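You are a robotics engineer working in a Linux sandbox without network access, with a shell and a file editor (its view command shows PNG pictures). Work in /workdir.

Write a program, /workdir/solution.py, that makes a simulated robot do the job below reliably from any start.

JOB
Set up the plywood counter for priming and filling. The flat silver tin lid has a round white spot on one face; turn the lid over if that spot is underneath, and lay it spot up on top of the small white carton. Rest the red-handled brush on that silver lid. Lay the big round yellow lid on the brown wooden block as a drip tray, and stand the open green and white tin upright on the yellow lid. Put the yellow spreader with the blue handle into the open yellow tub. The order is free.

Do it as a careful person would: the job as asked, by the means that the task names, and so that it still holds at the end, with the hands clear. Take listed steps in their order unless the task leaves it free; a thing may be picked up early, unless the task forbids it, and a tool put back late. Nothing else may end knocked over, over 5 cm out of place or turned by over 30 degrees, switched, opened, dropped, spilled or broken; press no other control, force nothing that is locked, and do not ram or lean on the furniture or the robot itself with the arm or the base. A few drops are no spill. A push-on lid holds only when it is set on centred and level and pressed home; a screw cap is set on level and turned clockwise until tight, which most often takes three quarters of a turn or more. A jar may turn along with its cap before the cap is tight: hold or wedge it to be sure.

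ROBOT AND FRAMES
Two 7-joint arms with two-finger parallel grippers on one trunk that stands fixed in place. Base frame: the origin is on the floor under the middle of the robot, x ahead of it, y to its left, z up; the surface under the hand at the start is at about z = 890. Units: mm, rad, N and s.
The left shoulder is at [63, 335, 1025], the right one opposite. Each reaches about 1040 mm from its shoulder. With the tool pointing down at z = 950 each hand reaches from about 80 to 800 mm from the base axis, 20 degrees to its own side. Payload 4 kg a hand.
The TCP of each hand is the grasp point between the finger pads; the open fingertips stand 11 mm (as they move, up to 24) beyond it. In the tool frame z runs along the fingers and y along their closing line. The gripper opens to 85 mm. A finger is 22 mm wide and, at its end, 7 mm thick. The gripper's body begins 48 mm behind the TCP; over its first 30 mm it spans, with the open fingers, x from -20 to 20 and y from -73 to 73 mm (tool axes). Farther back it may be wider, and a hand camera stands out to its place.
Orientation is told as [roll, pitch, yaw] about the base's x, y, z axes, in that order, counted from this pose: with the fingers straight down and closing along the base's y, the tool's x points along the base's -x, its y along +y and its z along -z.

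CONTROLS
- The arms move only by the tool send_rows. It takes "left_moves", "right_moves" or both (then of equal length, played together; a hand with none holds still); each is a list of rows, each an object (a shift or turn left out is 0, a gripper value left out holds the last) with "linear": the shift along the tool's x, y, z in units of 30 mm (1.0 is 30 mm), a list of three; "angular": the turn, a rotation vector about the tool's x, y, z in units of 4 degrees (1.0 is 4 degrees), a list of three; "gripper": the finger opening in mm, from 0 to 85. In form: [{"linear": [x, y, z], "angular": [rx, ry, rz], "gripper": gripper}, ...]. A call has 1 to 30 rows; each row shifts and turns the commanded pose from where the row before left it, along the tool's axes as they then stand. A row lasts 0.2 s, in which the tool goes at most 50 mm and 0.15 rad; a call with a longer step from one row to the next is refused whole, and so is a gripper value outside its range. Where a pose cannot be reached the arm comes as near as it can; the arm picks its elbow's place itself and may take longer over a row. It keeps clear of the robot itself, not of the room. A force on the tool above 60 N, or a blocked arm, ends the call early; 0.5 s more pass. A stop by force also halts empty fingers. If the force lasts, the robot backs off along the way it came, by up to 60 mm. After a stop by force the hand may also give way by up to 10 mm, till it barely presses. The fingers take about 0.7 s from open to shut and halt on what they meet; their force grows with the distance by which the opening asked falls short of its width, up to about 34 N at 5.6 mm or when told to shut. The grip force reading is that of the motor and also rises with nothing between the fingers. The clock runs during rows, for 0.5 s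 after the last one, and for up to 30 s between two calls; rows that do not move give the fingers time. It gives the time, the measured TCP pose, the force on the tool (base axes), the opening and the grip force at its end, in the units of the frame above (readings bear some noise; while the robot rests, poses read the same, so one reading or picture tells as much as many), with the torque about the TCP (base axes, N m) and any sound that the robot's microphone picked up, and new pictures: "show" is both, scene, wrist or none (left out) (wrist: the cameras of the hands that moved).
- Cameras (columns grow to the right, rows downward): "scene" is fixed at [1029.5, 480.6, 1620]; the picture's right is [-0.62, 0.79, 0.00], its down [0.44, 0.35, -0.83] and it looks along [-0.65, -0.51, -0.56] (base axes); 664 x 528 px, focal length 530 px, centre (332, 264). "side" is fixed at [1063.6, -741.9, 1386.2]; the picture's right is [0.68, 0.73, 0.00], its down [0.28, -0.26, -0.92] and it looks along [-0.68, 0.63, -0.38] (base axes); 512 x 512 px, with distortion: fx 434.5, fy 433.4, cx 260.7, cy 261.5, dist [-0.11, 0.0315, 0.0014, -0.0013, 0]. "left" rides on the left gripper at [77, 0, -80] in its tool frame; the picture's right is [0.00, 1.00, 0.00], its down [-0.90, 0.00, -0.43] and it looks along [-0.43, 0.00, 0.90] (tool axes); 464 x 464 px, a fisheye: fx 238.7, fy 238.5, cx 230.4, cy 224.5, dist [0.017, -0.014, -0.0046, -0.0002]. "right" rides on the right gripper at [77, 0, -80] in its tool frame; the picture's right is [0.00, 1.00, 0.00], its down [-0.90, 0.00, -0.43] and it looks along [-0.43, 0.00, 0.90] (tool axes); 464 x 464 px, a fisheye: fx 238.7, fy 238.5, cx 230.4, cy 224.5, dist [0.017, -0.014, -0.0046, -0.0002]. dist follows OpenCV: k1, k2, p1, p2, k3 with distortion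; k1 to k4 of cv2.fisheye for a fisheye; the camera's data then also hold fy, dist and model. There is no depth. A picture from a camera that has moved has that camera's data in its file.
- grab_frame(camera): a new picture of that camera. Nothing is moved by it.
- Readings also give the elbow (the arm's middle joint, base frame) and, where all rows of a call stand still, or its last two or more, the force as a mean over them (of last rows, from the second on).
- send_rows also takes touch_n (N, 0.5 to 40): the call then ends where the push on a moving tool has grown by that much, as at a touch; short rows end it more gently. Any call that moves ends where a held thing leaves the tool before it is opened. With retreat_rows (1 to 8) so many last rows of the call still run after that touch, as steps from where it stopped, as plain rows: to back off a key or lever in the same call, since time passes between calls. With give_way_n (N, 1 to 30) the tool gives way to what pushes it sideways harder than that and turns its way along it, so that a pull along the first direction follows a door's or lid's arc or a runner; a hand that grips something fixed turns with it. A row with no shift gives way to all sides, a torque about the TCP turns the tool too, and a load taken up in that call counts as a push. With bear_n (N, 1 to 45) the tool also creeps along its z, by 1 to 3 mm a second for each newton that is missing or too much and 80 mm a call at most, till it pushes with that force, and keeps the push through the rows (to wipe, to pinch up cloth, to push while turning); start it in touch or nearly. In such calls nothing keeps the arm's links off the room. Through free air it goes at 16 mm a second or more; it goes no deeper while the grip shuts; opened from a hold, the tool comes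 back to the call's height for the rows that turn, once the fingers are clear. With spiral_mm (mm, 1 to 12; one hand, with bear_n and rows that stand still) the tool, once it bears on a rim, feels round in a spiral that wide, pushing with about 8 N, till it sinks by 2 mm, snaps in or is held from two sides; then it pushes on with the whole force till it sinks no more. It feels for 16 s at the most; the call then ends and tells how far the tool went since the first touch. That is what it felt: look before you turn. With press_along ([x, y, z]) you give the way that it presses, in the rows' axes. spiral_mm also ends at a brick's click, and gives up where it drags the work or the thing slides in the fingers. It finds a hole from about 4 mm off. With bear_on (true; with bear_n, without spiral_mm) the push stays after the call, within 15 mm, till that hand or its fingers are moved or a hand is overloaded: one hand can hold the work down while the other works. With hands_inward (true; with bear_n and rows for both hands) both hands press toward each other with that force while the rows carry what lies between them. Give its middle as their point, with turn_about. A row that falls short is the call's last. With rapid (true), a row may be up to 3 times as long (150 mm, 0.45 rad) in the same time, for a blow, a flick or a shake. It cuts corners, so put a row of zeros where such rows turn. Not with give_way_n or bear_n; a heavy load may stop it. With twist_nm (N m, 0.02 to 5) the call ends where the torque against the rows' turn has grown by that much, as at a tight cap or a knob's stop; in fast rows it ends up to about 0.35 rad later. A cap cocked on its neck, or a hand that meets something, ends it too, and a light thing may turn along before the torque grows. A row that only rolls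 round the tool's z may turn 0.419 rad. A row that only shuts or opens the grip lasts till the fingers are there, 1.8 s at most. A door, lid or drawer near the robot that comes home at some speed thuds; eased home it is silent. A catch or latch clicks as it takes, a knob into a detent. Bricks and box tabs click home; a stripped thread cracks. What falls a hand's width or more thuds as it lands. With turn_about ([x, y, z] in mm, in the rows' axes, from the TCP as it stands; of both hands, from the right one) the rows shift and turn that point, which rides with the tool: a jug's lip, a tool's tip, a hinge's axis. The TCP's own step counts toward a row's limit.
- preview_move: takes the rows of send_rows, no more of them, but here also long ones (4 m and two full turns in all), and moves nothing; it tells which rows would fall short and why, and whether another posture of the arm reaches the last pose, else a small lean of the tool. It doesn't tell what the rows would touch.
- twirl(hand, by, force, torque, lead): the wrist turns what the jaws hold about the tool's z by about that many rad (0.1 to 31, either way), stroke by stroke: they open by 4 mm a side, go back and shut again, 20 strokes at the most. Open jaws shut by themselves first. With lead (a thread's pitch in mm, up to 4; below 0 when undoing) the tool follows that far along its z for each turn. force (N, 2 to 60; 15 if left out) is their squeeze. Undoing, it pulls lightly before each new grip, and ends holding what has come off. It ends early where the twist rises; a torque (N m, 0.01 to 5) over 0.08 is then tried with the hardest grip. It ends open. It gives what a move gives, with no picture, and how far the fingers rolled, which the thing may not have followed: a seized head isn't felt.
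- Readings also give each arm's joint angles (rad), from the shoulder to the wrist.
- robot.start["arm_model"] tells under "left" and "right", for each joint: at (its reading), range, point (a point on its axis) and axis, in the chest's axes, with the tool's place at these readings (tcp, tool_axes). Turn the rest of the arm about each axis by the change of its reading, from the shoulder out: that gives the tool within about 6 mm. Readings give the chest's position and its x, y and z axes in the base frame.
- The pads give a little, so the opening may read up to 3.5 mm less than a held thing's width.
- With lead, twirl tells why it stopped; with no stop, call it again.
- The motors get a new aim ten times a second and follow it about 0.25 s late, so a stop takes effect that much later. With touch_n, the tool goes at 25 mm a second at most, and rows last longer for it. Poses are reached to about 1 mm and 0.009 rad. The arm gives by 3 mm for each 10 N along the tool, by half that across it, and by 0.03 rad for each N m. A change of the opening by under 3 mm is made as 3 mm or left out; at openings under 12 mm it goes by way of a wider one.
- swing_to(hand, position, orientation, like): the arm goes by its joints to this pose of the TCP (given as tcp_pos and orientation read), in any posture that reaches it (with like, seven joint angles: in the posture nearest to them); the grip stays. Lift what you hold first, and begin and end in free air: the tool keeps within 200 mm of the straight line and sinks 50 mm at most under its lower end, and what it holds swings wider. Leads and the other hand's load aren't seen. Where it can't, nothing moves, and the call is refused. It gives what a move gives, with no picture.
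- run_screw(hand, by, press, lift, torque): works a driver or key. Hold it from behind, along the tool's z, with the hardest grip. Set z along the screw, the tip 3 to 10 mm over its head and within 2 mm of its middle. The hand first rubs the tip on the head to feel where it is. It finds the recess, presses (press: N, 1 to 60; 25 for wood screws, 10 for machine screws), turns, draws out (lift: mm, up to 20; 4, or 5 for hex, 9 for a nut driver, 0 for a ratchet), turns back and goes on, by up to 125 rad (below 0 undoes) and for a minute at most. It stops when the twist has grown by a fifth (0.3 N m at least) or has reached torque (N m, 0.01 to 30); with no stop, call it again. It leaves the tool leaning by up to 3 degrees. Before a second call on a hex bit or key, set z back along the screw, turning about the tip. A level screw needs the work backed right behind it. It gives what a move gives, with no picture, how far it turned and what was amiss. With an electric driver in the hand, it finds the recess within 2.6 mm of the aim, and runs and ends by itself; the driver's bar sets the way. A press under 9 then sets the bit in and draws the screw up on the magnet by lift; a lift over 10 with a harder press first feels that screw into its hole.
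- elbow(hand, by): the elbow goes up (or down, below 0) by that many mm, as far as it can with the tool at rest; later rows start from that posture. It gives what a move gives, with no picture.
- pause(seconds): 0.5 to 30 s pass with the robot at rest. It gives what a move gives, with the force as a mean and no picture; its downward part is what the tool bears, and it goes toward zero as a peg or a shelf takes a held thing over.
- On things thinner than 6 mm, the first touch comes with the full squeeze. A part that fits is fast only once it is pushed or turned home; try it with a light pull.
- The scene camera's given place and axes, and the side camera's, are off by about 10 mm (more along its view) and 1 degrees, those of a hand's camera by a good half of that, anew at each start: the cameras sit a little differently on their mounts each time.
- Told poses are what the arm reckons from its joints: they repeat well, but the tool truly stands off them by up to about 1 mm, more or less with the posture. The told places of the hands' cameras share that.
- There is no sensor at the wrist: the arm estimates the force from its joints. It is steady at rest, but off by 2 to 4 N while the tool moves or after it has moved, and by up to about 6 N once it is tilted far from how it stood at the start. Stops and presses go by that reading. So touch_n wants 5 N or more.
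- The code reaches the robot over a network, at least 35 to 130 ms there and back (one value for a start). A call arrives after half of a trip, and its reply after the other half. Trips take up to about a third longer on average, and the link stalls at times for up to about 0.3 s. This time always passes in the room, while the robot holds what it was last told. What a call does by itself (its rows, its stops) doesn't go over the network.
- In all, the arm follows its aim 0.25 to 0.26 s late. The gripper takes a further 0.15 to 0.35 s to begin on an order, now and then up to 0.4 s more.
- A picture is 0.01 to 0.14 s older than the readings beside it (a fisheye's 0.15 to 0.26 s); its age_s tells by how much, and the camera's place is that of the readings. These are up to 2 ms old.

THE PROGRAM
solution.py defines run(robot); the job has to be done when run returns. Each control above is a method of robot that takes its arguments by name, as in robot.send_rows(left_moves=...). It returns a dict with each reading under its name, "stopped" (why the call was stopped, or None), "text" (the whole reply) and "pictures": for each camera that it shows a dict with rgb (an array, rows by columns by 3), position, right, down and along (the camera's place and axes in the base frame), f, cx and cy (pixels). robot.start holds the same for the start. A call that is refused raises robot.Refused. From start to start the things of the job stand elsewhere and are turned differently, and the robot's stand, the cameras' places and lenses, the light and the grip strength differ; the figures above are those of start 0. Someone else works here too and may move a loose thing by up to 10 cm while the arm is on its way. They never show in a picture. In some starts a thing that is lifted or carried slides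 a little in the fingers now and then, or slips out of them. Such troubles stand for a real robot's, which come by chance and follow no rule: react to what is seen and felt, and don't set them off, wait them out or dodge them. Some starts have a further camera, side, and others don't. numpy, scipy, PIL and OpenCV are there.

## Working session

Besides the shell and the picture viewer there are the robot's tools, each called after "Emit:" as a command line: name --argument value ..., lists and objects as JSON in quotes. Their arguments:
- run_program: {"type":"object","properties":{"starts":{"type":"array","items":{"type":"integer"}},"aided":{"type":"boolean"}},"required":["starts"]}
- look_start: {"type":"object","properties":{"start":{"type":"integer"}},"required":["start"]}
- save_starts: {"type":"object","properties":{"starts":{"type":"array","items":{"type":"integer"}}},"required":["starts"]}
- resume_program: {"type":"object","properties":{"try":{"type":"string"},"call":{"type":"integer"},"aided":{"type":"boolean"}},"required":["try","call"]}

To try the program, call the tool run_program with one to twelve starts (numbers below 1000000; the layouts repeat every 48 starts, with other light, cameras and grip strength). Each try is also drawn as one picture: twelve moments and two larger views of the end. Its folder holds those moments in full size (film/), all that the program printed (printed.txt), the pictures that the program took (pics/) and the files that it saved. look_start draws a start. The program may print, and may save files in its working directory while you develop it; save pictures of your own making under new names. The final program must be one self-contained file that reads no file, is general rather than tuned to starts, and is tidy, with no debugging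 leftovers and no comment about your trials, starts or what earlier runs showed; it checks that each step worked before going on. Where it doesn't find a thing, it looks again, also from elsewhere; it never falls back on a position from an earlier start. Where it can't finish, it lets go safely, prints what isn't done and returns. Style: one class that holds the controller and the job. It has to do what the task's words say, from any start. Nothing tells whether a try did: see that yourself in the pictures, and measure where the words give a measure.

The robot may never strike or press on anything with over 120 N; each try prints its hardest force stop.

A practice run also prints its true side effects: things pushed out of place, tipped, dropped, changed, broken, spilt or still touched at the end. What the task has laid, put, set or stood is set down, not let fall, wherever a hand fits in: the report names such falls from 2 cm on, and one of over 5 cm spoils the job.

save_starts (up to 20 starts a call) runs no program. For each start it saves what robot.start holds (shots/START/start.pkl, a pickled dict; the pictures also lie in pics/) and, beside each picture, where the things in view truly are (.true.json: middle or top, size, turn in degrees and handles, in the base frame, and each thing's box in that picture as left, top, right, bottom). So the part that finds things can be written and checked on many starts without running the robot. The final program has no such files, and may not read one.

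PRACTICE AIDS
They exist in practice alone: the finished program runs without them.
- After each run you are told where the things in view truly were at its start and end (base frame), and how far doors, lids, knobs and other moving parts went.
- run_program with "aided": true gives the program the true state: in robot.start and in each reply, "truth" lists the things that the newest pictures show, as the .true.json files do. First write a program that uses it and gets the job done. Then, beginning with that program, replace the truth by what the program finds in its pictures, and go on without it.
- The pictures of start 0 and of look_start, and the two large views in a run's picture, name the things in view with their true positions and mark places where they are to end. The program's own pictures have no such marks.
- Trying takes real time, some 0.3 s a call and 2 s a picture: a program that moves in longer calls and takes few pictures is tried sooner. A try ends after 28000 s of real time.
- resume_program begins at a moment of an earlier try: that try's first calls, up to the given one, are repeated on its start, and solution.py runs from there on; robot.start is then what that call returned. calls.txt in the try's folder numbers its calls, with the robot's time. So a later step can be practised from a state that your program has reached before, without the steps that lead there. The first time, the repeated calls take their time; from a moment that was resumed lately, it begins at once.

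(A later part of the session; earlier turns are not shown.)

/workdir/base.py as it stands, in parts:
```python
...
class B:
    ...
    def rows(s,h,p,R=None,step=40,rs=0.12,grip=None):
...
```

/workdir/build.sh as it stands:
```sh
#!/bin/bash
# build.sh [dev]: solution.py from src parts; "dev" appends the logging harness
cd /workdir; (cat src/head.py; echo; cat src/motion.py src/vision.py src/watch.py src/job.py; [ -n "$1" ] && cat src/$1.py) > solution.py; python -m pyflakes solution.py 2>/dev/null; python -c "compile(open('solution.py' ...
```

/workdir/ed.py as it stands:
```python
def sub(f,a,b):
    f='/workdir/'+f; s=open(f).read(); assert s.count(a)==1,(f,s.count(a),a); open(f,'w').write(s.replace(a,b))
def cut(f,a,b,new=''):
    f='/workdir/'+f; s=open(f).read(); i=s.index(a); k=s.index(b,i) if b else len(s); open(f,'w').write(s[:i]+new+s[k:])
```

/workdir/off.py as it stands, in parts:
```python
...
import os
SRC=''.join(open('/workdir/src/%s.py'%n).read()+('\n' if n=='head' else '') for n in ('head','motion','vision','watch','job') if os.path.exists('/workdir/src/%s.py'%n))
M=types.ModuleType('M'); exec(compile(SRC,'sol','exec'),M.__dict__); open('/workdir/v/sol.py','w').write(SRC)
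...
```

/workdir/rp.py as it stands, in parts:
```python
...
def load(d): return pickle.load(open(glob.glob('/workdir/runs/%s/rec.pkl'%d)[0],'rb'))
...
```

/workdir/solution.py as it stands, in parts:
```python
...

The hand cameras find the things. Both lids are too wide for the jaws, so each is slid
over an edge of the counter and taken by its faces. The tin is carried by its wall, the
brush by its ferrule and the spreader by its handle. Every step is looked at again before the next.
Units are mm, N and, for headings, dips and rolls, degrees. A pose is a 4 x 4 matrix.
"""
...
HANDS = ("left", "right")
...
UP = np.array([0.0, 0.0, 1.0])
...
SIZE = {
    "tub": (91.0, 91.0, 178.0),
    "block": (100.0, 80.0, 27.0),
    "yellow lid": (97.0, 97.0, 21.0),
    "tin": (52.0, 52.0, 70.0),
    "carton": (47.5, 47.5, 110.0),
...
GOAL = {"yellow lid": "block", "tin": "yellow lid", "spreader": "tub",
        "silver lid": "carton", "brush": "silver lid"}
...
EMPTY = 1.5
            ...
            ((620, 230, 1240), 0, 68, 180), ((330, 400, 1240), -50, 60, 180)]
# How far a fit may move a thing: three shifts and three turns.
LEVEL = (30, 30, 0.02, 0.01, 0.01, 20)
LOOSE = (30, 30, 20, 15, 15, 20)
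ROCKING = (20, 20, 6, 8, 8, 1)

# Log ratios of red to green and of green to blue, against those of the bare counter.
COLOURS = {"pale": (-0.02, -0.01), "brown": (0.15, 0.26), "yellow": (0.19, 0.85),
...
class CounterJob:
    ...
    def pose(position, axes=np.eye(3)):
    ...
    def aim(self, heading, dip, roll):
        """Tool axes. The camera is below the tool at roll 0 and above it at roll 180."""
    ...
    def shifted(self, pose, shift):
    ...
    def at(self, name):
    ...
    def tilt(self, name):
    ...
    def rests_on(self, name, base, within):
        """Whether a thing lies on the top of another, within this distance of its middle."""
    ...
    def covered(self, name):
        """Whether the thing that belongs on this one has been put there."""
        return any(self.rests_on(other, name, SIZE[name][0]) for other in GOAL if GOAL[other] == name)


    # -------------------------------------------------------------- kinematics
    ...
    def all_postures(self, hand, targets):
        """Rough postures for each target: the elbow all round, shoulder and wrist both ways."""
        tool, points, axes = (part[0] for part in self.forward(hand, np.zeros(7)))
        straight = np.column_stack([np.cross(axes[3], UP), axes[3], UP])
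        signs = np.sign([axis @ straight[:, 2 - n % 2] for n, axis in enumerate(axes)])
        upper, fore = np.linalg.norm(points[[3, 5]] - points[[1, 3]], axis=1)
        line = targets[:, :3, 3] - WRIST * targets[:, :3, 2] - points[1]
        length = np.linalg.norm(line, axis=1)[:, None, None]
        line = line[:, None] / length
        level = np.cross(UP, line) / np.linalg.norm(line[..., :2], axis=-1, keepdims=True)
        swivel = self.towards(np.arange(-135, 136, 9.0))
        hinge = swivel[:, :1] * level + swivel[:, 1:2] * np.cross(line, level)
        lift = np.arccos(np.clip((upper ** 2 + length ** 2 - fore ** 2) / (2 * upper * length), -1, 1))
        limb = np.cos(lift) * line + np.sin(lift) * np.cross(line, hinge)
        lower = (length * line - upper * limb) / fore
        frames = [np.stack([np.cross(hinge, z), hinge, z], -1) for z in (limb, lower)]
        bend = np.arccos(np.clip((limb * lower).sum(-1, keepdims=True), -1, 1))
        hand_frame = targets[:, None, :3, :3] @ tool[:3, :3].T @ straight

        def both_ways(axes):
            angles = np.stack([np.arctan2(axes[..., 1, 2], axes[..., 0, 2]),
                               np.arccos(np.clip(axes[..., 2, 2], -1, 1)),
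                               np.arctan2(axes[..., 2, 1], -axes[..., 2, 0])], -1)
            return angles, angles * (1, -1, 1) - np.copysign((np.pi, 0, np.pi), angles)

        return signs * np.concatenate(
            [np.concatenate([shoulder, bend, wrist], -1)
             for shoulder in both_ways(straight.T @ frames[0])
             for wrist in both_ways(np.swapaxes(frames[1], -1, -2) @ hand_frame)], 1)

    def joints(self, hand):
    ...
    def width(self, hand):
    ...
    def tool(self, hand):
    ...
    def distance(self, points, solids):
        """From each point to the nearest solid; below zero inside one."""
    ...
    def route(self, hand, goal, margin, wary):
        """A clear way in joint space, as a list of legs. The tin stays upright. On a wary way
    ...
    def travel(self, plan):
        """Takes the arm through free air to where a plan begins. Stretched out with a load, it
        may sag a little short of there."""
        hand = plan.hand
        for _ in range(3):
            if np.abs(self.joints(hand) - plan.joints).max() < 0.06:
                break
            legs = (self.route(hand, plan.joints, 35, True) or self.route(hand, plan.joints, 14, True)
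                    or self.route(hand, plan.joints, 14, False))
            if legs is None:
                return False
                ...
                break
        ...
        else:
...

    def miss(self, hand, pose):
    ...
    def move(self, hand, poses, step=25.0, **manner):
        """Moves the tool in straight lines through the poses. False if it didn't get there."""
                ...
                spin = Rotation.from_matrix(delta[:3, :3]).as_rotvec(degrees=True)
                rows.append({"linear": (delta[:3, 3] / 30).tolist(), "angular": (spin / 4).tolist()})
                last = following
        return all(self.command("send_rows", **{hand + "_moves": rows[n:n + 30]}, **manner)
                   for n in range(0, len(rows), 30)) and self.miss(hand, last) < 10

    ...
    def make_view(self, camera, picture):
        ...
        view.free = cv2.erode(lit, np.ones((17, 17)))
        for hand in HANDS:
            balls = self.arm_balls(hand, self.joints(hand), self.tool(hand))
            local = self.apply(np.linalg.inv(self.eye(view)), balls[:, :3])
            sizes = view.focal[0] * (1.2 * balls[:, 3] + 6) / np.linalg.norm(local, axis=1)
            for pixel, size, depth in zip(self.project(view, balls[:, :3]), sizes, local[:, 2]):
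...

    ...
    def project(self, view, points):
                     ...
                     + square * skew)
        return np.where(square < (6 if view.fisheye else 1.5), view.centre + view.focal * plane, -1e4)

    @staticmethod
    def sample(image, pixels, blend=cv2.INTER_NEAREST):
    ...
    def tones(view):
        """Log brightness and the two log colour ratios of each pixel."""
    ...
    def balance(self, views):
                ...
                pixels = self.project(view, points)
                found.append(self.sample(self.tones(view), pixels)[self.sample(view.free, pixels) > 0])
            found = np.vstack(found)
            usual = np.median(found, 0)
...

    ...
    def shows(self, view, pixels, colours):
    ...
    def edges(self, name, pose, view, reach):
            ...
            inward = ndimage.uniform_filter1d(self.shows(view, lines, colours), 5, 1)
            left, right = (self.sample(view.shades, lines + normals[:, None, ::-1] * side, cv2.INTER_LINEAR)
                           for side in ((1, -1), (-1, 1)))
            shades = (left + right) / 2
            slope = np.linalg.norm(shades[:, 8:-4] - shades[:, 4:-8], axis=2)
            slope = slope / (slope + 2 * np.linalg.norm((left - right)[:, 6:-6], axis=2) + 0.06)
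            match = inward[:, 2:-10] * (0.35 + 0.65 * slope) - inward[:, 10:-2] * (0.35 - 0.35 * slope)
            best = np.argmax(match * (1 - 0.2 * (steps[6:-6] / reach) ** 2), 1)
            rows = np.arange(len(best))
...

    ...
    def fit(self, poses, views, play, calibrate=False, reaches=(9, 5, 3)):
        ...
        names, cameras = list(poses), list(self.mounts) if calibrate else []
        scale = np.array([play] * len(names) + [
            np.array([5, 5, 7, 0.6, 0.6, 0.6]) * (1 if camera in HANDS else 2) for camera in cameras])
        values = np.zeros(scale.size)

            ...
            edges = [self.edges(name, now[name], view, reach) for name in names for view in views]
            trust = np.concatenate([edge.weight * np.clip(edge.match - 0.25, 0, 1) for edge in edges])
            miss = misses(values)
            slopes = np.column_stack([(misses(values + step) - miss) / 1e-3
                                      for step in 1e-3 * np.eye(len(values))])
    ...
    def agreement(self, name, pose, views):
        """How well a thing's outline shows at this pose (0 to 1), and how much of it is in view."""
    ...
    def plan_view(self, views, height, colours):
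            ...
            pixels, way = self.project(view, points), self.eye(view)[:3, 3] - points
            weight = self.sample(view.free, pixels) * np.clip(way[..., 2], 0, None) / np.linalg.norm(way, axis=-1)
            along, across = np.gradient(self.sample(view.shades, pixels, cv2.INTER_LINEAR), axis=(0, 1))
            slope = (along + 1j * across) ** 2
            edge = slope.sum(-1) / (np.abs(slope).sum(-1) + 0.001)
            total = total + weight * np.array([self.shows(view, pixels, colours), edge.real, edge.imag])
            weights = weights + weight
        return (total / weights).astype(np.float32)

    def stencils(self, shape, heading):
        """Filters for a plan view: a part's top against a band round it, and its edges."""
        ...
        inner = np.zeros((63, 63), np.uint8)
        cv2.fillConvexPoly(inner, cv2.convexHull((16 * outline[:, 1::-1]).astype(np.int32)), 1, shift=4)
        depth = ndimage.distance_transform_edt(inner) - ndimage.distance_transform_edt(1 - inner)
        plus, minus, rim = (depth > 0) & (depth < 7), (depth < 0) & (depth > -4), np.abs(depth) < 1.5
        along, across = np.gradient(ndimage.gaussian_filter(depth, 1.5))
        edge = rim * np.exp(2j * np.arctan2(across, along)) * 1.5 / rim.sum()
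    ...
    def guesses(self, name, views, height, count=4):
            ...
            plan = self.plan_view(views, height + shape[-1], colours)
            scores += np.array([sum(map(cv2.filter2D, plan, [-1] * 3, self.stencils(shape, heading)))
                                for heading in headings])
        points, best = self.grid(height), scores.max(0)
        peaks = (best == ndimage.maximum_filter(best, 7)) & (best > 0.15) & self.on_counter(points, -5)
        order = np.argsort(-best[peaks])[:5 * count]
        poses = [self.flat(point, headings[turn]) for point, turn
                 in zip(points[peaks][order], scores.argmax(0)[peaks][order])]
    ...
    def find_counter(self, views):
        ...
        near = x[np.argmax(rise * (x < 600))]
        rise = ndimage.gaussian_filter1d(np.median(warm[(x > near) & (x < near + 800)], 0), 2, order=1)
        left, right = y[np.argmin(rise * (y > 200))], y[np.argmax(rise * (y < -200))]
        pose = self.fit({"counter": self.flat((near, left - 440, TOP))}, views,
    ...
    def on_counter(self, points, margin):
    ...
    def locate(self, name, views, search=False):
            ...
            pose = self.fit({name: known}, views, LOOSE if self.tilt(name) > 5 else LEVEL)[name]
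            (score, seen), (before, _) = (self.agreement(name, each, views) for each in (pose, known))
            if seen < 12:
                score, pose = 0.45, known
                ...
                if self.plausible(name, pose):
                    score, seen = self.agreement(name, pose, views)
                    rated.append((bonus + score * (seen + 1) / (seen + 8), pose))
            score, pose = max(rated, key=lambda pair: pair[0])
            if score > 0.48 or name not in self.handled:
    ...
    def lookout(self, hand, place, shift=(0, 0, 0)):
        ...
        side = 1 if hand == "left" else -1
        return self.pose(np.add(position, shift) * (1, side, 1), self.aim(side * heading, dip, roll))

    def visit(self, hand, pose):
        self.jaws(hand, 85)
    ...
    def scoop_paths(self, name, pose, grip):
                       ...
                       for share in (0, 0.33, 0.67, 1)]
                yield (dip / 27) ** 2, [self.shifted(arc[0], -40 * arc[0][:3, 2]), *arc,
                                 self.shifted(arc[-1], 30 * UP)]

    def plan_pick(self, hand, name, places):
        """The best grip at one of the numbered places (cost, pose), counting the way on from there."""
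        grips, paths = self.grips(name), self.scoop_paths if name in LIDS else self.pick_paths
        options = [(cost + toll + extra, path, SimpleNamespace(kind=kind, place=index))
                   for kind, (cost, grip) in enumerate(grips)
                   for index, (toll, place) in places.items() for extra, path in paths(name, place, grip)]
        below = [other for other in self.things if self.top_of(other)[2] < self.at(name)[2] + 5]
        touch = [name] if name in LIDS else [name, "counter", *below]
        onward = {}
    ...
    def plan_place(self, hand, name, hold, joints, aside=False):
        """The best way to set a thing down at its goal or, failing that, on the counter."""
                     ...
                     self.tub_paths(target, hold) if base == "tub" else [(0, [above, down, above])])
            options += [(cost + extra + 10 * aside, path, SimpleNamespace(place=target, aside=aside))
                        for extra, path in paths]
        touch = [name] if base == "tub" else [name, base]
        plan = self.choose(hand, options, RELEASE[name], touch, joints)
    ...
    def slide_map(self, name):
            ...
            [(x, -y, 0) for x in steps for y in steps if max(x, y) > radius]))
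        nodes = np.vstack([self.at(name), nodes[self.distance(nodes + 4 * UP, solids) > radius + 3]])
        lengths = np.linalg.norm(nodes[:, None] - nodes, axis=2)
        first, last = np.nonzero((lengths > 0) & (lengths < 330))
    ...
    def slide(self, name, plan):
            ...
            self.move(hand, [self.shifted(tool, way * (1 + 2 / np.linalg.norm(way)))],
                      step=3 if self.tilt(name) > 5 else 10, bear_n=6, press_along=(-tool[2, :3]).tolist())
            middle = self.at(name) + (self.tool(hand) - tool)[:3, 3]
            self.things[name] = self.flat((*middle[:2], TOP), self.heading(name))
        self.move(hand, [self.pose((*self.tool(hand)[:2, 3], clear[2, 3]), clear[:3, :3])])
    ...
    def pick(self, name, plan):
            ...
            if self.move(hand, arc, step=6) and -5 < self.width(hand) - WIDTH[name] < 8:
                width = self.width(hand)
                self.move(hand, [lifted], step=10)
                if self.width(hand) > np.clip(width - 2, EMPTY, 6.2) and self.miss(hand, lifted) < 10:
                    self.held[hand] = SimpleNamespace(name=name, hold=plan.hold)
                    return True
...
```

```bash
cd /workdir && cat > /tmp/p.py <<'EOF'
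from ed import *
H,M,V,W,J=('src/%s.py'%n for n in 'head motion vision watch job'.split())
sub(H,'''        return any(self.rests_on(other, name, SIZE[name][0]) for other in GOAL if GOAL[other] == name)
''','''        return any(self.rests_on(other, name, SIZE[name][0])
                   for other, base in GOAL.items() if base == name)
''')
sub(H,'''The hand cameras find the things. Both lids are too wide for the jaws, so each is slid
over an edge of the counter and taken by its faces. The tin is carried by its wall, the
brush by its ferrule and the spreader by its handle. Every step is looked at again before the next.
Units are''','''The cameras find the things by their colours and outlines. Both lids are too wide for the jaws,
so each is slid over an edge of the counter and taken by its faces. The tin is carried by its
wall, the brush by its ferrule and the spreader by its handle. Every step is looked at before
the next, and what has moved or slipped is found again and fetched anew.

Units are''')
sub(M,'''        lift = np.arccos(np.clip((upper ** 2 + length ** 2 - fore ** 2) / (2 * upper * length), -1, 1))
''','''        cosine = (upper ** 2 + length ** 2 - fore ** 2) / (2 * upper * length)
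        lift = np.arccos(np.clip(cosine, -1, 1))
''')
sub(M,'''            legs = (self.route(hand, plan.joints, 35, True) or self.route(hand, plan.joints, 14, True)
                    or self.route(hand, plan.joints, 14, False))
''','''            legs = (self.route(hand, plan.joints, margin=35, wary=True)
                    or self.route(hand, plan.joints, margin=14, wary=True)
                    or self.route(hand, plan.joints, margin=14, wary=False))
''')
sub(M,'''                rows.append({"linear": (delta[:3, 3] / 30).tolist(), "angular": (spin / 4).tolist()})
''','''                rows.append({"linear": (delta[:3, 3] / 30).tolist(),
                             "angular": (spin / 4).tolist()})
''')
sub(V,'''        return np.where(square < (6 if view.fisheye else 1.5), view.centre + view.focal * plane, -1e4)
''','''        in_field = square < (6 if view.fisheye else 1.5)
        return np.where(in_field, view.centre + view.focal * plane, -1e4)
''')
sub(V,'''                found.append(self.sample(self.tones(view), pixels)[self.sample(view.free, pixels) > 0])
''','''                free = self.sample(view.free, pixels) > 0
                found.append(self.sample(self.tones(view), pixels)[free])
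''')
sub(V,'''            left, right = (self.sample(view.shades, lines + normals[:, None, ::-1] * side, cv2.INTER_LINEAR)
                           for side in ((1, -1), (-1, 1)))
''','''            aside = normals[:, None, ::-1] * (1, -1)
            left, right = (self.sample(view.shades, lines + side * aside, cv2.INTER_LINEAR)
                           for side in (1, -1))
''')
sub(V,'''            match = inward[:, 2:-10] * (0.35 + 0.65 * slope) - inward[:, 10:-2] * (0.35 - 0.35 * slope)
''','''            match = inward[:, 2:-10] * (0.35 + 0.65 * slope) - inward[:, 10:-2] * 0.35 * (1 - slope)
''')
sub(V,'''        scale = np.array([play] * len(names) + [
            np.array([5, 5, 7, 0.6, 0.6, 0.6]) * (1 if camera in HANDS else 2) for camera in cameras])
''','''        scale = np.array([play] * len(names)
                         + [np.multiply(MOUNT, 1 if camera in HANDS else 2) for camera in cameras])
''')
sub(H,'''# How far a fit may move a thing: three shifts and three turns.
''','''# How far a fit may move a thing or a hand's camera: three shifts and three turns.
''')
sub(H,'''ROCKING = (20, 20, 6, 8, 8, 1)
''','''ROCKING = (20, 20, 6, 8, 8, 1)
MOUNT = (5, 5, 7, 0.6, 0.6, 0.6)
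''')
sub(V,'''            trust = np.concatenate([edge.weight * np.clip(edge.match - 0.25, 0, 1) for edge in edges])
''','''            trust = np.concatenate([edge.weight * np.clip(edge.match - 0.25, 0, 1)
                                    for edge in edges])
''')
sub(V,'''            weight = self.sample(view.free, pixels) * np.clip(way[..., 2], 0, None) / np.linalg.norm(way, axis=-1)
            along, across = np.gradient(self.sample(view.shades, pixels, cv2.INTER_LINEAR), axis=(0, 1))
''','''            steepness = np.clip(way[..., 2], 0, None) / np.linalg.norm(way, axis=-1)
            weight = self.sample(view.free, pixels) * steepness
            shades = self.sample(view.shades, pixels, cv2.INTER_LINEAR)
            along, across = np.gradient(shades, axis=(0, 1))
''')
sub(V,'''            total = total + weight * np.array([self.shows(view, pixels, colours), edge.real, edge.imag])
            weights = weights + weight
''','''            layers = np.array([self.shows(view, pixels, colours), edge.real, edge.imag])
            total, weights = total + weight * layers, weights + weight
''')
sub(V,'''        cv2.fillConvexPoly(inner, cv2.convexHull((16 * outline[:, 1::-1]).astype(np.int32)), 1, shift=4)
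''','''        hull = cv2.convexHull((16 * outline[:, 1::-1]).astype(np.int32))
        cv2.fillConvexPoly(inner, hull, 1, shift=4)
''')
sub(V,'''        plus, minus, rim = (depth > 0) & (depth < 7), (depth < 0) & (depth > -4), np.abs(depth) < 1.5
''','''        plus, minus = (depth > 0) & (depth < 7), (depth < 0) & (depth > -4)
        rim = np.abs(depth) < 1.5
''')
sub(V,'''            scores += np.array([sum(map(cv2.filter2D, plan, [-1] * 3, self.stencils(shape, heading)))
                                for heading in headings])
''','''            scores += np.array([sum(cv2.filter2D(layer, -1, stencil)
                                    for layer, stencil in zip(plan, self.stencils(shape, heading)))
                                for heading in headings])
''')
sub(V,'''        peaks = (best == ndimage.maximum_filter(best, 7)) & (best > 0.15) & self.on_counter(points, -5)
''','''        peaks = (best == ndimage.maximum_filter(best, 7)) & (best > 0.15)
        peaks &= self.on_counter(points, -5)
''')
sub(V,'''        rise = ndimage.gaussian_filter1d(np.median(warm[(x > near) & (x < near + 800)], 0), 2, order=1)
''','''        beyond = (x > near) & (x < near + 800)
        rise = ndimage.gaussian_filter1d(np.median(warm[beyond], 0), 2, order=1)
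''')
sub(W,'''            (score, seen), (before, _) = (self.agreement(name, each, views) for each in (pose, known))
''','''            score, seen = self.agreement(name, pose, views)
            before = self.agreement(name, known, views)[0]
''')
sub(W,'''        return self.pose(np.add(position, shift) * (1, side, 1), self.aim(side * heading, dip, roll))
''','''        return self.pose(np.add(position, shift) * (1, side, 1),
                         self.aim(side * heading, dip, roll))
''')
sub(J,'''        """The best grip at one of the numbered places (cost, pose), counting the way on from there."""
''','''        """The best grip at one of the numbered places (cost, pose), with the way on from there."""
''')
sub(J,'''                   for index, (toll, place) in places.items() for extra, path in paths(name, place, grip)]
''','''                   for index, (toll, place) in places.items()
                   for extra, path in paths(name, place, grip)]
''')
sub(J,'''            options += [(cost + extra + 10 * aside, path, SimpleNamespace(place=target, aside=aside))
                        for extra, path in paths]
''','''            note = SimpleNamespace(place=target, aside=aside)
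            options += [(cost + extra + 10 * aside, path, note) for extra, path in paths]
''')
sub(J,'''        nodes = np.vstack([self.at(name), nodes[self.distance(nodes + 4 * UP, solids) > radius + 3]])
''','''        free = self.distance(nodes + 4 * UP, solids) > radius + 3
        nodes = np.vstack([self.at(name), nodes[free]])
''')
sub(J,'''        for hand in HANDS:
            if self.held[hand]:
                return self.place, name, self.plan_place(hand, name, self.held[hand].hold, self.joints(hand))
''','''        for hand, load in self.held.items():
            if load:
                return self.place, name, self.plan_place(hand, name, load.hold, self.joints(hand))
''')
sub(J,'''                      step=3 if self.tilt(name) > 5 else 10, bear_n=6, press_along=(-tool[2, :3]).tolist())
''','''                      step=3 if self.tilt(name) > 5 else 10,
                      bear_n=6, press_along=(-tool[2, :3]).tolist())
''')
sub(J,'''                width = self.width(hand)
                self.move(hand, [lifted], step=10)
                if self.width(hand) > np.clip(width - 2, EMPTY, 6.2) and self.miss(hand, lifted) < 10:
''','''                least = np.clip(self.width(hand) - 2, EMPTY, 6.2)
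                self.move(hand, [lifted], step=10)
                if self.width(hand) > least and self.miss(hand, lifted) < 10:
''')
sub(J,'''                yield (dip / 27) ** 2, [self.shifted(arc[0], -40 * arc[0][:3, 2]), *arc,
                                 self.shifted(arc[-1], 30 * UP)]
''','''                start = self.shifted(arc[0], -40 * arc[0][:3, 2])
                yield (dip / 27) ** 2, [start, *arc, self.shifted(arc[-1], 30 * UP)]
''')
EOF
PYTHONPATH=. python /tmp/p.py; ./build.sh; awk 'length>100{print FILENAME": "FNR": "$0}' solution.py; grep -n -i "trial\|start [0-9]\|earlier run\|debug\|print(" solution.py; python - <<'EOF'
import ast,re
src=open('/workdir/solution.py').read(); t=ast.parse(src)
names=[n.name for n in ast.walk(t) if isinstance(n,ast.FunctionDef)]+[x.id for n in t.body if isinstance(n,ast.Assign) for x in n.targets]
print([n for n in names if len(re.findall(r'\b%s\b'%n,src))<2])
EOF
```

```text
1570 solution.py
1565:                print(f"Not done: the {name} is not in its place at the {base}."
['__init__']
```

```bash
cd /workdir && rm -rf src_bak4 && cp -r src src_bak4 && ./build.sh dev
```

```text
1630 solution.py
```

Emit:
run_program --starts '[288,289,290,291,292,295,296,297,299,300,301,302]'

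```text
start 288: the program ran to its end; ended at 568 s after 364 calls; force stops 0; side effects: none; picture: runs/034_start288/film.png
truly, at the start (base frame, mm): primer tin lid middle [360.0, 173.0, 894.0], turned -12.0 degrees; downlight box middle [390.0, 318.0, 945.0], turned -12.0 degrees; filler tub lid middle [310.0, -100.0, 906.0], turned -90.0 degrees; oak worktop offcut middle [579.0, -48.0, 903.0], turned 100.0 degrees; primer tin middle [628.0, 254.0, 925.0], turned -137.0 degrees; plastic spreader middle [673.0, -356.0, 898.0], turned 177.0 degrees; yellow filler tub middle [457.0, -387.0, 979.0], turned -75.0 degrees; paint brush middle [282.0, -430.0, 896.0], turned 101.0 degrees
truly, at the end (base frame, mm): primer tin lid middle [389.0, 311.0, 1004.0], turned -153.0 degrees; downlight box middle [390.0, 318.0, 945.0], turned -12.0 degrees; filler tub lid middle [585.0, -50.0, 933.0], turned -95.0 degrees; oak worktop offcut middle [579.0, -48.0, 903.0], turned 100.0 degrees; primer tin middle [584.0, -50.0, 973.0], turned -75.0 degrees; yellow filler tub middle [457.0, -387.0, 979.0], turned -75.0 degrees; paint brush middle [392.0, 301.0, 1015.0], turned 106.0 degrees
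truly, parts that move: peninsula top drawer slides from 0 (shut) to 410 (open) mm: 0 at the start, 0 to 0 on the way, 0 at the end; peninsula middle drawer slides from 0 (shut) to 410 (open) mm: 0 at the start, 0 to 0 on the way, 0 at the end
| | sye-l90@68 Gye-r0@93 Pye-r14@114 Gti-l90@135 Pti-l90@152 Gsp-r80@172 Psp-r45@189 ssi-r90@213 ssi-r62@239 Gsi-l20@265 Psi-l20@282 Gbr-l58@306 Pbr-l58@325 | cpu 94

start 289: the program ran to its end; ended at 499 s after 338 calls; force stops 0; side effects: none; picture: runs/034_start289/film.png
truly, at the start (base frame, mm): primer tin lid middle [532.0, 98.0, 894.0], turned 25.0 degrees; downlight box middle [474.0, 219.0, 945.0], turned 25.0 degrees; filler tub lid middle [410.0, -100.0, 906.0], turned -90.0 degrees; oak worktop offcut middle [791.0, -7.0, 903.0], turned -151.0 degrees; primer tin middle [808.0, 249.0, 925.0], turned 179.0 degrees; plastic spreader middle [717.0, -209.0, 898.0], turned 5.0 degrees; yellow filler tub middle [750.0, -433.0, 979.0], turned -26.0 degrees; paint brush middle [488.0, -402.0, 896.0], turned 3.0 degrees
truly, at the end (base frame, mm): primer tin lid middle [474.0, 209.0, 1004.0], turned 179.0 degrees; downlight box middle [474.0, 218.0, 945.0], turned 25.0 degrees; filler tub lid middle [797.0, -8.0, 934.0], turned -64.0 degrees; oak worktop offcut middle [791.0, -7.0, 903.0], turned -151.0 degrees; primer tin middle [794.0, -9.0, 973.0], turned 172.0 degrees; yellow filler tub middle [750.0, -433.0, 979.0], turned -26.0 degrees; paint brush middle [471.0, 202.0, 1015.0], turned 61.0 degrees
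truly, parts that move: peninsula top drawer slides from 0 (shut) to 410 (open) mm: 0 at the start, 0 to 0 on the way, 0 at the end; peninsula middle drawer slides from 0 (shut) to 410 (open) mm: 0 at the start, 0 to 0 on the way, 0 at the end
| sye-r90@35 Gye-r20@56 Pye-r14@71 Gti-l58@92 Pti-l58@107 Gsp-r80@127!FAIL | [161 survey spreader moved 76 ] ssi-l90@169 ssi-l90@184 Gsi-l20@206 Psi-l13@227 Gbr-r70@247 Pbr-r70@262 Gsp-r80@281 Psp-r65@298 | cpu 88

start 290: the program ran to its end; ended at 658 s after 452 calls; force stops 0; side effects: none; picture: runs/034_start290/film.png
truly, at the start (base frame, mm): primer tin lid middle [539.0, 226.0, 894.0], turned 59.0 degrees; downlight box middle [425.0, 296.0, 945.0], turned 58.0 degrees; filler tub lid middle [460.0, -50.0, 906.0], turned -90.0 degrees; oak worktop offcut middle [732.0, 55.0, 903.0], turned -174.0 degrees; primer tin middle [808.0, 265.0, 925.0], turned -140.0 degrees; plastic spreader middle [749.0, -144.0, 898.0], turned -162.0 degrees; yellow filler tub middle [723.0, -341.0, 979.0], turned -99.0 degrees; paint brush middle [454.0, -378.0, 896.0], turned 105.0 degrees
truly, at the end (base frame, mm): primer tin lid middle [429.0, 289.0, 1004.0], turned 147.0 degrees; downlight box middle [425.0, 295.0, 945.0], turned 59.0 degrees; filler tub lid middle [732.0, 55.0, 933.0], turned -36.0 degrees; oak worktop offcut middle [732.0, 55.0, 903.0], turned -174.0 degrees; primer tin middle [733.0, 54.0, 973.0], turned -170.0 degrees; yellow filler tub middle [723.0, -341.0, 979.0], turned -99.0 degrees; paint brush middle [434.0, 293.0, 1015.0], turned -150.0 degrees
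truly, parts that move: peninsula top drawer slides from 0 (shut) to 410 (open) mm: 0 at the start, 0 to 0 on the way, 0 at the end; peninsula middle drawer slides from 0 (shut) to 410 (open) mm: 0 at the start, 0 to 0 on the way, 0 at the end
| sye-r90@35 Gye-r20@57 Pye-r14@69 Gti-l70@97 Pti-l70@111 Gsp-r58@131 Psp-r58@141ASIDE STOP 164 stopped in row 5 (right hand): the held thing left the tool; the commanded pose is now the measured 
Gsp-r80@160!FAIL | ssi-l90@210 Gsi-l20@233 Psi-l13@251 STOP 274 stopped in row 5 (right hand): the held thing left the tool; the commanded pose is now the measured 
Gbr-r70@270 LOST@275 | Gsp-r90@313 Psp-r55@329 Gbr-r70@352 STOP 357 stopped (right hand): the held thing left the tool; the commanded pose is now the measured one
LOST@358 | Gbr-r70@397 Pbr-r70@413 | cpu 114

start 291: the program ran to its end; ended at 408 s after 286 calls; force stops 0; side effects: none; picture: runs/034_start291/film.png
truly, at the start (base frame, mm): primer tin lid middle [623.0, 229.0, 894.0], turned 77.0 degrees; downlight box middle [496.0, 234.0, 945.0], turned 82.0 degrees; filler tub lid middle [410.0, -50.0, 906.0], turned -90.0 degrees; oak worktop offcut middle [742.0, 121.0, 903.0], turned 131.0 degrees; primer tin middle [812.0, 356.0, 925.0], turned 87.0 degrees; plastic spreader middle [676.0, -122.0, 898.0], turned 115.0 degrees; yellow filler tub middle [697.0, -366.0, 979.0], turned -75.0 degrees; paint brush middle [517.0, -287.0, 896.0], turned 87.0 degrees
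truly, at the end (base frame, mm): primer tin lid middle [500.0, 227.0, 1004.0], turned 139.0 degrees; downlight box middle [496.0, 234.0, 945.0], turned 82.0 degrees; filler tub lid middle [750.0, 124.0, 933.0], turned -34.0 degrees; oak worktop offcut middle [742.0, 121.0, 903.0], turned 131.0 degrees; primer tin middle [748.0, 121.0, 973.0], turned 68.0 degrees; yellow filler tub middle [697.0, -366.0, 979.0], turned -75.0 degrees; paint brush middle [505.0, 229.0, 1015.0], turned -150.0 degrees
truly, parts that move: peninsula top drawer slides from 0 (shut) to 410 (open) mm: 0 at the start, 0 to 0 on the way, 0 at the end; peninsula middle drawer slides from 0 (shut) to 410 (open) mm: 0 at the start, 0 to 0 on the way, 0 at the end
| sye-r90@35 Gye-r20@58 Pye-r14@75 Gti-l70@100 Pti-l70@113 Gsp-r80@133 Psp-r45@148 ssi-l90@167 Gsi-l20@191 Psi-l13@211 Gbr-r70@231 Pbr-r70@248 | cpu 70

start 292: the program ran to its end; ended at 476 s after 307 calls; force stops 0; side effects: none; picture: runs/034_start292/film.png
truly, at the start (base frame, mm): primer tin lid middle [368.0, 94.0, 905.0], turned -35.0 degrees; downlight box middle [444.0, 204.0, 945.0], turned -34.0 degrees; filler tub lid middle [360.0, -51.0, 907.0], turned -90.0 degrees; oak worktop offcut middle [730.0, 60.0, 903.0], turned -2.0 degrees; primer tin middle [827.0, 287.0, 925.0], turned 31.0 degrees; plastic spreader middle [688.0, -133.0, 898.0], turned 27.0 degrees; yellow filler tub middle [568.0, -346.0, 979.0], turned -119.0 degrees; paint brush middle [324.0, -385.0, 896.0], turned 42.0 degrees
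truly, at the end (base frame, mm): primer tin lid middle [441.0, 208.0, 1004.0], turned 147.0 degrees; downlight box middle [445.0, 204.0, 945.0], turned -34.0 degrees; filler tub lid middle [738.0, 65.0, 933.0], turned -73.0 degrees; oak worktop offcut middle [730.0, 60.0, 903.0], turned -2.0 degrees; primer tin middle [726.0, 80.0, 973.0], turned 9.0 degrees; yellow filler tub middle [568.0, -346.0, 979.0], turned -119.0 degrees; paint brush middle [453.0, 205.0, 1015.0], turned -179.0 degrees
truly, parts that move: peninsula top drawer slides from 0 (shut) to 410 (open) mm: 0 at the start, 0 to 0 on the way, 0 at the end
| nsi-r90@35 sye-l90@55 Gye-l45@76 Pye-l14@89 [109 look tin moved 85 ] Gti-l58@117 Pti-l58@130 Gsp-r90@153 Psp-r55@168 ssi-r90@188 Gsi-r45@210 Psi-r13@228 Gbr-r70@254 Pbr-r70@268 | cpu 82

start 295: the program ran to its end; ended at 442 s after 305 calls; force stops 0; side effects: none; picture: runs/034_start295/film.png
truly, at the start (base frame, mm): primer tin lid middle [515.0, 203.0, 894.0], turned 19.0 degrees; downlight box middle [471.0, 329.0, 945.0], turned 19.0 degrees; filler tub lid middle [510.0, -50.0, 906.0], turned -90.0 degrees; oak worktop offcut middle [790.0, 6.0, 903.0], turned -93.0 degrees; primer tin middle [804.0, 353.0, 925.0], turned -164.0 degrees; plastic spreader middle [712.0, -170.0, 898.0], turned 0.0 degrees; yellow filler tub middle [706.0, -347.0, 979.0], turned -52.0 degrees; paint brush middle [452.0, -352.0, 896.0], turned 137.0 degrees
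truly, at the end (base frame, mm): primer tin lid middle [470.0, 338.0, 1004.0], turned 75.0 degrees; downlight box middle [471.0, 329.0, 945.0], turned 19.0 degrees; filler tub lid middle [793.0, 10.0, 933.0], turned -57.0 degrees; oak worktop offcut middle [790.0, 6.0, 903.0], turned -93.0 degrees; primer tin middle [792.0, 6.0, 973.0], turned 156.0 degrees; yellow filler tub middle [706.0, -347.0, 979.0], turned -52.0 degrees; paint brush middle [475.0, 349.0, 1015.0], turned -105.0 degrees
truly, parts that move: peninsula top drawer slides from 0 (shut) to 410 (open) mm: 0 at the start, 0 to 0 on the way, 0 at the end; peninsula middle drawer slides from 0 (shut) to 410 (open) mm: 0 at the start, 0 to 0 on the way, 0 at the end
| sye-r90@35 Gye-r20@61 Pye-r14@76 Gti-l58@104 Pti-l58@119 Gsp-r80@139 Psp-r65@154 ssi-l90@174 Gsi-r20@199 Psi-r13@219 Gbr-l58@245 Pbr-l58@261 | cpu 54

start 296: the program ran to its end; ended at 477 s after 321 calls; force stops 0; side effects: none; picture: runs/034_start296/film.png
truly, at the start (base frame, mm): primer tin lid middle [867.0, 148.0, 894.0], turned 92.0 degrees; downlight box middle [733.0, 144.0, 945.0], turned 92.0 degrees; filler tub lid middle [410.0, -100.0, 906.0], turned -90.0 degrees; oak worktop offcut middle [777.0, -13.0, 903.0], turned 4.0 degrees; primer tin middle [645.0, 318.0, 925.0], turned 105.0 degrees; plastic spreader middle [660.0, -184.0, 898.0], turned 12.0 degrees; yellow filler tub middle [603.0, -377.0, 979.0], turned 8.0 degrees; paint brush middle [374.0, -419.0, 896.0], turned 56.0 degrees
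truly, at the end (base frame, mm): primer tin lid middle [735.0, 133.0, 1004.0], turned 135.0 degrees; downlight box middle [733.0, 144.0, 945.0], turned 92.0 degrees; filler tub lid middle [780.0, -12.0, 929.0], turned -49.0 degrees; oak worktop offcut middle [777.0, -13.0, 903.0], turned 4.0 degrees; primer tin middle [757.0, -11.0, 970.0], turned 76.0 degrees; yellow filler tub middle [603.0, -377.0, 979.0], turned 8.0 degrees; paint brush middle [745.0, 139.0, 1015.0], turned -150.0 degrees
truly, parts that move: peninsula top drawer slides from 0 (shut) to 410 (open) mm: 0 at the start, 0 to 0 on the way, 0 at the end; peninsula middle drawer slides from 0 (shut) to 410 (open) mm: 0 at the start, 0 to 0 on the way, 0 at the end
| sye-r90@36 Gye-r20@58 Pye-r14@75 Gti-l58@96 Pti-l58@113 Gsp-r90@135 Psp-r55@153 ssi-l50@172 ssi-l40@191 Gsi-l0@210 Psi-l13@232 Gbr-r58@260 Pbr-r48@283 | cpu 73

start 297: the program ran to its end; ended at 535 s after 382 calls; force stops 0; side effects: none; picture: runs/034_start297/film.png
truly, at the start (base frame, mm): primer tin lid middle [553.0, 262.0, 916.0], turned 115.0 degrees; downlight box middle [461.0, 221.0, 945.0], turned 114.0 degrees; filler tub lid middle [410.0, -100.0, 906.0], turned -90.0 degrees; oak worktop offcut middle [730.0, 130.0, 903.0], turned -28.0 degrees; primer tin middle [639.0, 319.0, 925.0], turned -8.0 degrees; plastic spreader middle [797.0, -292.0, 898.0], turned 152.0 degrees; yellow filler tub middle [581.0, -334.0, 979.0], turned -105.0 degrees; paint brush middle [378.0, -309.0, 896.0], turned 58.0 degrees
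truly, at the end (base frame, mm): primer tin lid middle [460.0, 214.0, 1004.0], turned 94.0 degrees; downlight box middle [461.0, 220.0, 945.0], turned 114.0 degrees; filler tub lid middle [735.0, 136.0, 933.0], turned -69.0 degrees; oak worktop offcut middle [730.0, 130.0, 903.0], turned -28.0 degrees; primer tin middle [713.0, 130.0, 973.0], turned -99.0 degrees; yellow filler tub middle [581.0, -334.0, 979.0], turned -105.0 degrees; paint brush middle [466.0, 217.0, 1015.0], turned -166.0 degrees
truly, parts that move: peninsula top drawer slides from 0 (shut) to 410 (open) mm: 0 at the start, 0 to 0 on the way, 0 at the end; peninsula middle drawer slides from 0 (shut) to 410 (open) mm: 0 at the start, 0 to 0 on the way, 0 at the end
| sye-r90@35 Gye-l45@60 Pye-l14@74 Gti-l90@95 Pti-l90@119 [139 look spreader moved 92 ] Gsp-r45@149 STOP 158 stopped (right hand): the held thing left the tool; the commanded pose is now the measured one
LOST@158 | ssi-l90@205 ssi-l90@222 Gsi-l20@244 Psi-l13@262 Gbr-r70@284 Pbr-r70@299 Gsp-r80@320 Psp-r45@339 | cpu 89

start 299: the program ran to its end; ended at 519 s after 381 calls; force stops 0; side effects: none; picture: runs/034_start299/film.png
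truly, at the start (base frame, mm): primer tin lid middle [390.0, 309.0, 894.0], turned -70.0 degrees; downlight box middle [513.0, 355.0, 945.0], turned -70.0 degrees; filler tub lid middle [460.0, -50.0, 906.0], turned -90.0 degrees; oak worktop offcut middle [692.0, -20.0, 903.0], turned -2.0 degrees; primer tin middle [667.0, 352.0, 925.0], turned 18.0 degrees; plastic spreader middle [867.0, -207.0, 898.0], turned 155.0 degrees; yellow filler tub middle [624.0, -322.0, 979.0], turned 15.0 degrees; paint brush middle [415.0, -320.0, 896.0], turned -115.0 degrees
truly, at the end (base frame, mm): primer tin lid middle [514.0, 365.0, 1004.0], turned 174.0 degrees; downlight box middle [513.0, 355.0, 945.0], turned -70.0 degrees; filler tub lid middle [698.0, -20.0, 933.0], turned -65.0 degrees; oak worktop offcut middle [692.0, -20.0, 903.0], turned -2.0 degrees; primer tin middle [681.0, -1.0, 973.0], turned -9.0 degrees; yellow filler tub middle [624.0, -322.0, 979.0], turned 15.0 degrees; paint brush middle [506.0, 371.0, 1015.0], turned -60.0 degrees
truly, parts that move: peninsula top drawer slides from 0 (shut) to 410 (open) mm: 0 at the start, 0 to 0 on the way, 0 at the end; peninsula middle drawer slides from 0 (shut) to 410 (open) mm: 0 at the start, 0 to 0 on the way, 0 at the end
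| sye-r90@35 Gye-r20@57 Pye-r14@74 Gti-l80@95 STOP 103 stopped (left hand): the held thing left the tool; the commanded pose is now the measured one
LOST@103 | Gsp-r45@142 Psp-r45@157ASIDE Gsp-r80@179 Psp-r45@194 ssi-l90@212 Gsi-r20@238 REFUSED swing_to it found no way there; nothing moved
Psi-r13@259 Gbr-l45@287 Pbr-l45@304 Gti-l80@324 Pti-l80@337 | cpu 78

start 300: the program ran to its end; ended at 431 s after 288 calls; force stops 0; side effects: none; picture: runs/034_start300/film.png
truly, at the start (base frame, mm): primer tin lid middle [541.0, 335.0, 894.0], turned 138.0 degrees; downlight box middle [451.0, 236.0, 945.0], turned 138.0 degrees; filler tub lid middle [460.0, -50.0, 906.0], turned -90.0 degrees; oak worktop offcut middle [721.0, 119.0, 903.0], turned -51.0 degrees; primer tin middle [941.0, 326.0, 925.0], turned -118.0 degrees; plastic spreader middle [731.0, -151.0, 898.0], turned -77.0 degrees; yellow filler tub middle [635.0, -356.0, 979.0], turned -96.0 degrees; paint brush middle [437.0, -265.0, 896.0], turned 57.0 degrees
truly, at the end (base frame, mm): primer tin lid middle [452.0, 232.0, 1004.0], turned 68.0 degrees; downlight box middle [451.0, 236.0, 945.0], turned 138.0 degrees; filler tub lid middle [729.0, 124.0, 934.0], turned -43.0 degrees; oak worktop offcut middle [721.0, 119.0, 903.0], turned -51.0 degrees; primer tin middle [727.0, 123.0, 973.0], turned -133.0 degrees; yellow filler tub middle [635.0, -356.0, 979.0], turned -96.0 degrees; paint brush middle [457.0, 232.0, 1015.0], turned -165.0 degrees
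truly, parts that move: peninsula top drawer slides from 0 (shut) to 410 (open) mm: 0 at the start, 0 to 0 on the way, 0 at the end; peninsula middle drawer slides from 0 (shut) to 410 (open) mm: 0 at the start, 0 to 0 on the way, 0 at the end
| sye-r90@35 Gye-r20@58 Pye-r14@72 Gti-l45@103 Pti-l45@115 Gsp-r70@137 Psp-r75@154 ssi-l90@174 Gsi-l20@195 Psi-l13@215 Gbr-r70@234 Pbr-r70@250 | cpu 70

start 301: the program ran to its end; ended at 646 s after 441 calls; force stops 0; side effects: none; picture: runs/034_start301/film.png
truly, at the start (base frame, mm): primer tin lid middle [794.0, -40.0, 894.0], turned 112.0 degrees; downlight box middle [668.0, -1.0, 945.0], turned 83.0 degrees; filler tub lid middle [460.0, -50.0, 906.0], turned -90.0 degrees; oak worktop offcut middle [889.0, 79.0, 903.0], turned -25.0 degrees; primer tin middle [758.0, 302.0, 925.0], turned -62.0 degrees; plastic spreader middle [806.0, -295.0, 898.0], turned 8.0 degrees; yellow filler tub middle [610.0, -378.0, 979.0], turned -90.0 degrees; paint brush middle [426.0, -313.0, 896.0], turned -77.0 degrees
truly, at the end (base frame, mm): primer tin lid middle [670.0, -4.0, 1004.0], turned 175.0 degrees; downlight box middle [669.0, 3.0, 945.0], turned 85.0 degrees; filler tub lid middle [897.0, 76.0, 933.0], turned -15.0 degrees; oak worktop offcut middle [889.0, 79.0, 903.0], turned -25.0 degrees; primer tin middle [894.0, 78.0, 973.0], turned -25.0 degrees; yellow filler tub middle [610.0, -378.0, 979.0], turned -90.0 degrees; paint brush middle [659.0, 1.0, 1015.0], turned -15.0 degrees
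truly, parts that move: peninsula top drawer slides from 0 (shut) to 410 (open) mm: 0 at the start, 0 to 0 on the way, 0 at the end; peninsula middle drawer slides from 0 (shut) to 410 (open) mm: 0 at the start, 0 to 0 on the way, 0 at the end
| sye-r90@35 Gye-l20@60 STOP 71 stopped (left hand): the held thing left the tool; the commanded pose is now the measured one
LOST@71 | Gsp-r80@115 Psp-r80@129ASIDE Gsp-r90@151 Psp-r55@166 ssi-r62@187 ssi-r62@203 ssi-r90@219 Gsi-l32@244 Psi-l13@264 Gbr-r58@288 Pbr-r58@304 sye-l90@324 Gye-l0@345 Pye-l14@362 Gti-l45@385 Pti-l45@401 | cpu 137

start 302: the program ran to its end; ended at 482 s after 323 calls; force stops 0; side effects: none; picture: runs/034_start302/film.png
truly, at the start (base frame, mm): primer tin lid middle [536.0, 314.0, 894.0], turned 131.0 degrees; downlight box middle [435.0, 226.0, 945.0], turned 131.0 degrees; filler tub lid middle [410.0, -100.0, 906.0], turned -90.0 degrees; oak worktop offcut middle [816.0, 17.0, 903.0], turned 47.0 degrees; primer tin middle [726.0, 237.0, 925.0], turned -42.0 degrees; plastic spreader middle [615.0, -95.0, 898.0], turned -91.0 degrees; yellow filler tub middle [678.0, -333.0, 979.0], turned 150.0 degrees; paint brush middle [364.0, -323.0, 896.0], turned 72.0 degrees
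truly, at the end (base frame, mm): primer tin lid middle [438.0, 219.0, 1004.0], turned 75.0 degrees; downlight box middle [434.0, 226.0, 945.0], turned 131.0 degrees; filler tub lid middle [820.0, 17.0, 934.0], turned -50.0 degrees; oak worktop offcut middle [816.0, 17.0, 903.0], turned 47.0 degrees; primer tin middle [820.0, 16.0, 973.0], turned -67.0 degrees; yellow filler tub middle [678.0, -333.0, 979.0], turned 150.0 degrees; paint brush middle [440.0, 223.0, 1015.0], turned -166.0 degrees
truly, parts that move: peninsula top drawer slides from 0 (shut) to 410 (open) mm: 0 at the start, 0 to 0 on the way, 0 at the end; peninsula middle drawer slides from 0 (shut) to 410 (open) mm: 0 at the start, 0 to 0 on the way, 0 at the end
| sye-r90@35 Gye-r20@59 Pye-r14@73 Gti-l58@94 Pti-l58@111 Gsp-r90@131!FAIL | [165 survey spreader moved 67 ] ssi-l90@173 Gsi-l20@195 Psi-l13@217 Gbr-r70@236 Pbr-r70@250 Gsp-r90@268 Psp-r55@286 | cpu 81
```

```bash
cd /workdir; ls runs/034_start288 runs/034_start288/film; ls runs | tail -14; cat rp.py
```

```text
runs/034_start288:
calls.txt
film
film.png
log.txt
pics
printed.txt
rec.pkl
solution.py

runs/034_start288/film:
00_0s.png
01_39s.png
02_89s.png
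03_114s.png
04_174s.png
05_234s.png
06_298s.png
07_361s.png
08_447s.png
09_486s.png
10_523s.png
11_568s.png
032_start274
033_start244
034_start288
034_start289
034_start290
034_start291
034_start292
034_start295
034_start296
034_start297
034_start299
034_start300
034_start301
034_start302
"""replay helpers for dev runs: load(rundir) -> list of records; restore(rec) -> job with state before, views"""
from off import *
import pickle,glob,sys
def load(d): return pickle.load(open(glob.glob('/workdir/runs/%s/rec.pkl'%d)[0],'rb'))
def restore(model,r,when='before'):
    j=M.CounterJob(SimpleNamespace(start={**r['shots'][0][2],'arm_model':model,'pictures':{}},Refused=ValueError))
    j.__dict__.update(pickle.loads(r[when])); V=[]
    if not j.white: j.white=pickle.loads(r['after'])['white']
    for c,p,now in r['shots']:
        j.now=now; V.append(j.develop(j.make_view(c,{**p,'rgb':cv2.imdecode(p['rgb'],1)})))
    j.views=V; return j,V
def get(d,n,when='before'):
    model,R=load(d); r=min(R,key=lambda r:abs(r['n']-n)); return (*restore(model,r,when),r)
def crop(j,v,c,half,poses,size=300):
    p=j.project(v,np.array([c],float))[0]; d=np.linalg.norm(j.eye(v)[:3,3]-c); h=int(np.clip(half*v.focal[0]/d,20,230)); z=2
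    im=np.pad(draw(j,v,poses,z=z),((900,900),(900,900),(0,0))); x,y=(np.clip(p,-200,860)*z+900).astype(int)
    return cv2.resize(im[y-z*h:y+z*h,x-z*h:x+z*h],(size,size),interpolation=cv2.INTER_AREA)
if __name__=='__main__':   # rp.py out-cols half  dir:n:name ...
    ims=[]
    for a in sys.argv[3:]:
        d,n,name=a.split(':'); j,V,r=get(d,int(n),'after'); name=[k for k in M.SIZE if k.startswith(name)][0]
        c=np.array(r['truth'][name]['centre']) if name in r['truth'] else j.at(name)
        ims+=[crop(j,v,c,float(sys.argv[2]),{name:j.things[name]} if name in j.things else {}) for v in (V if len(V)<6 else [V[k] for k in (1,2,6,8)])]
    sheet(ims,int(sys.argv[1]))
```

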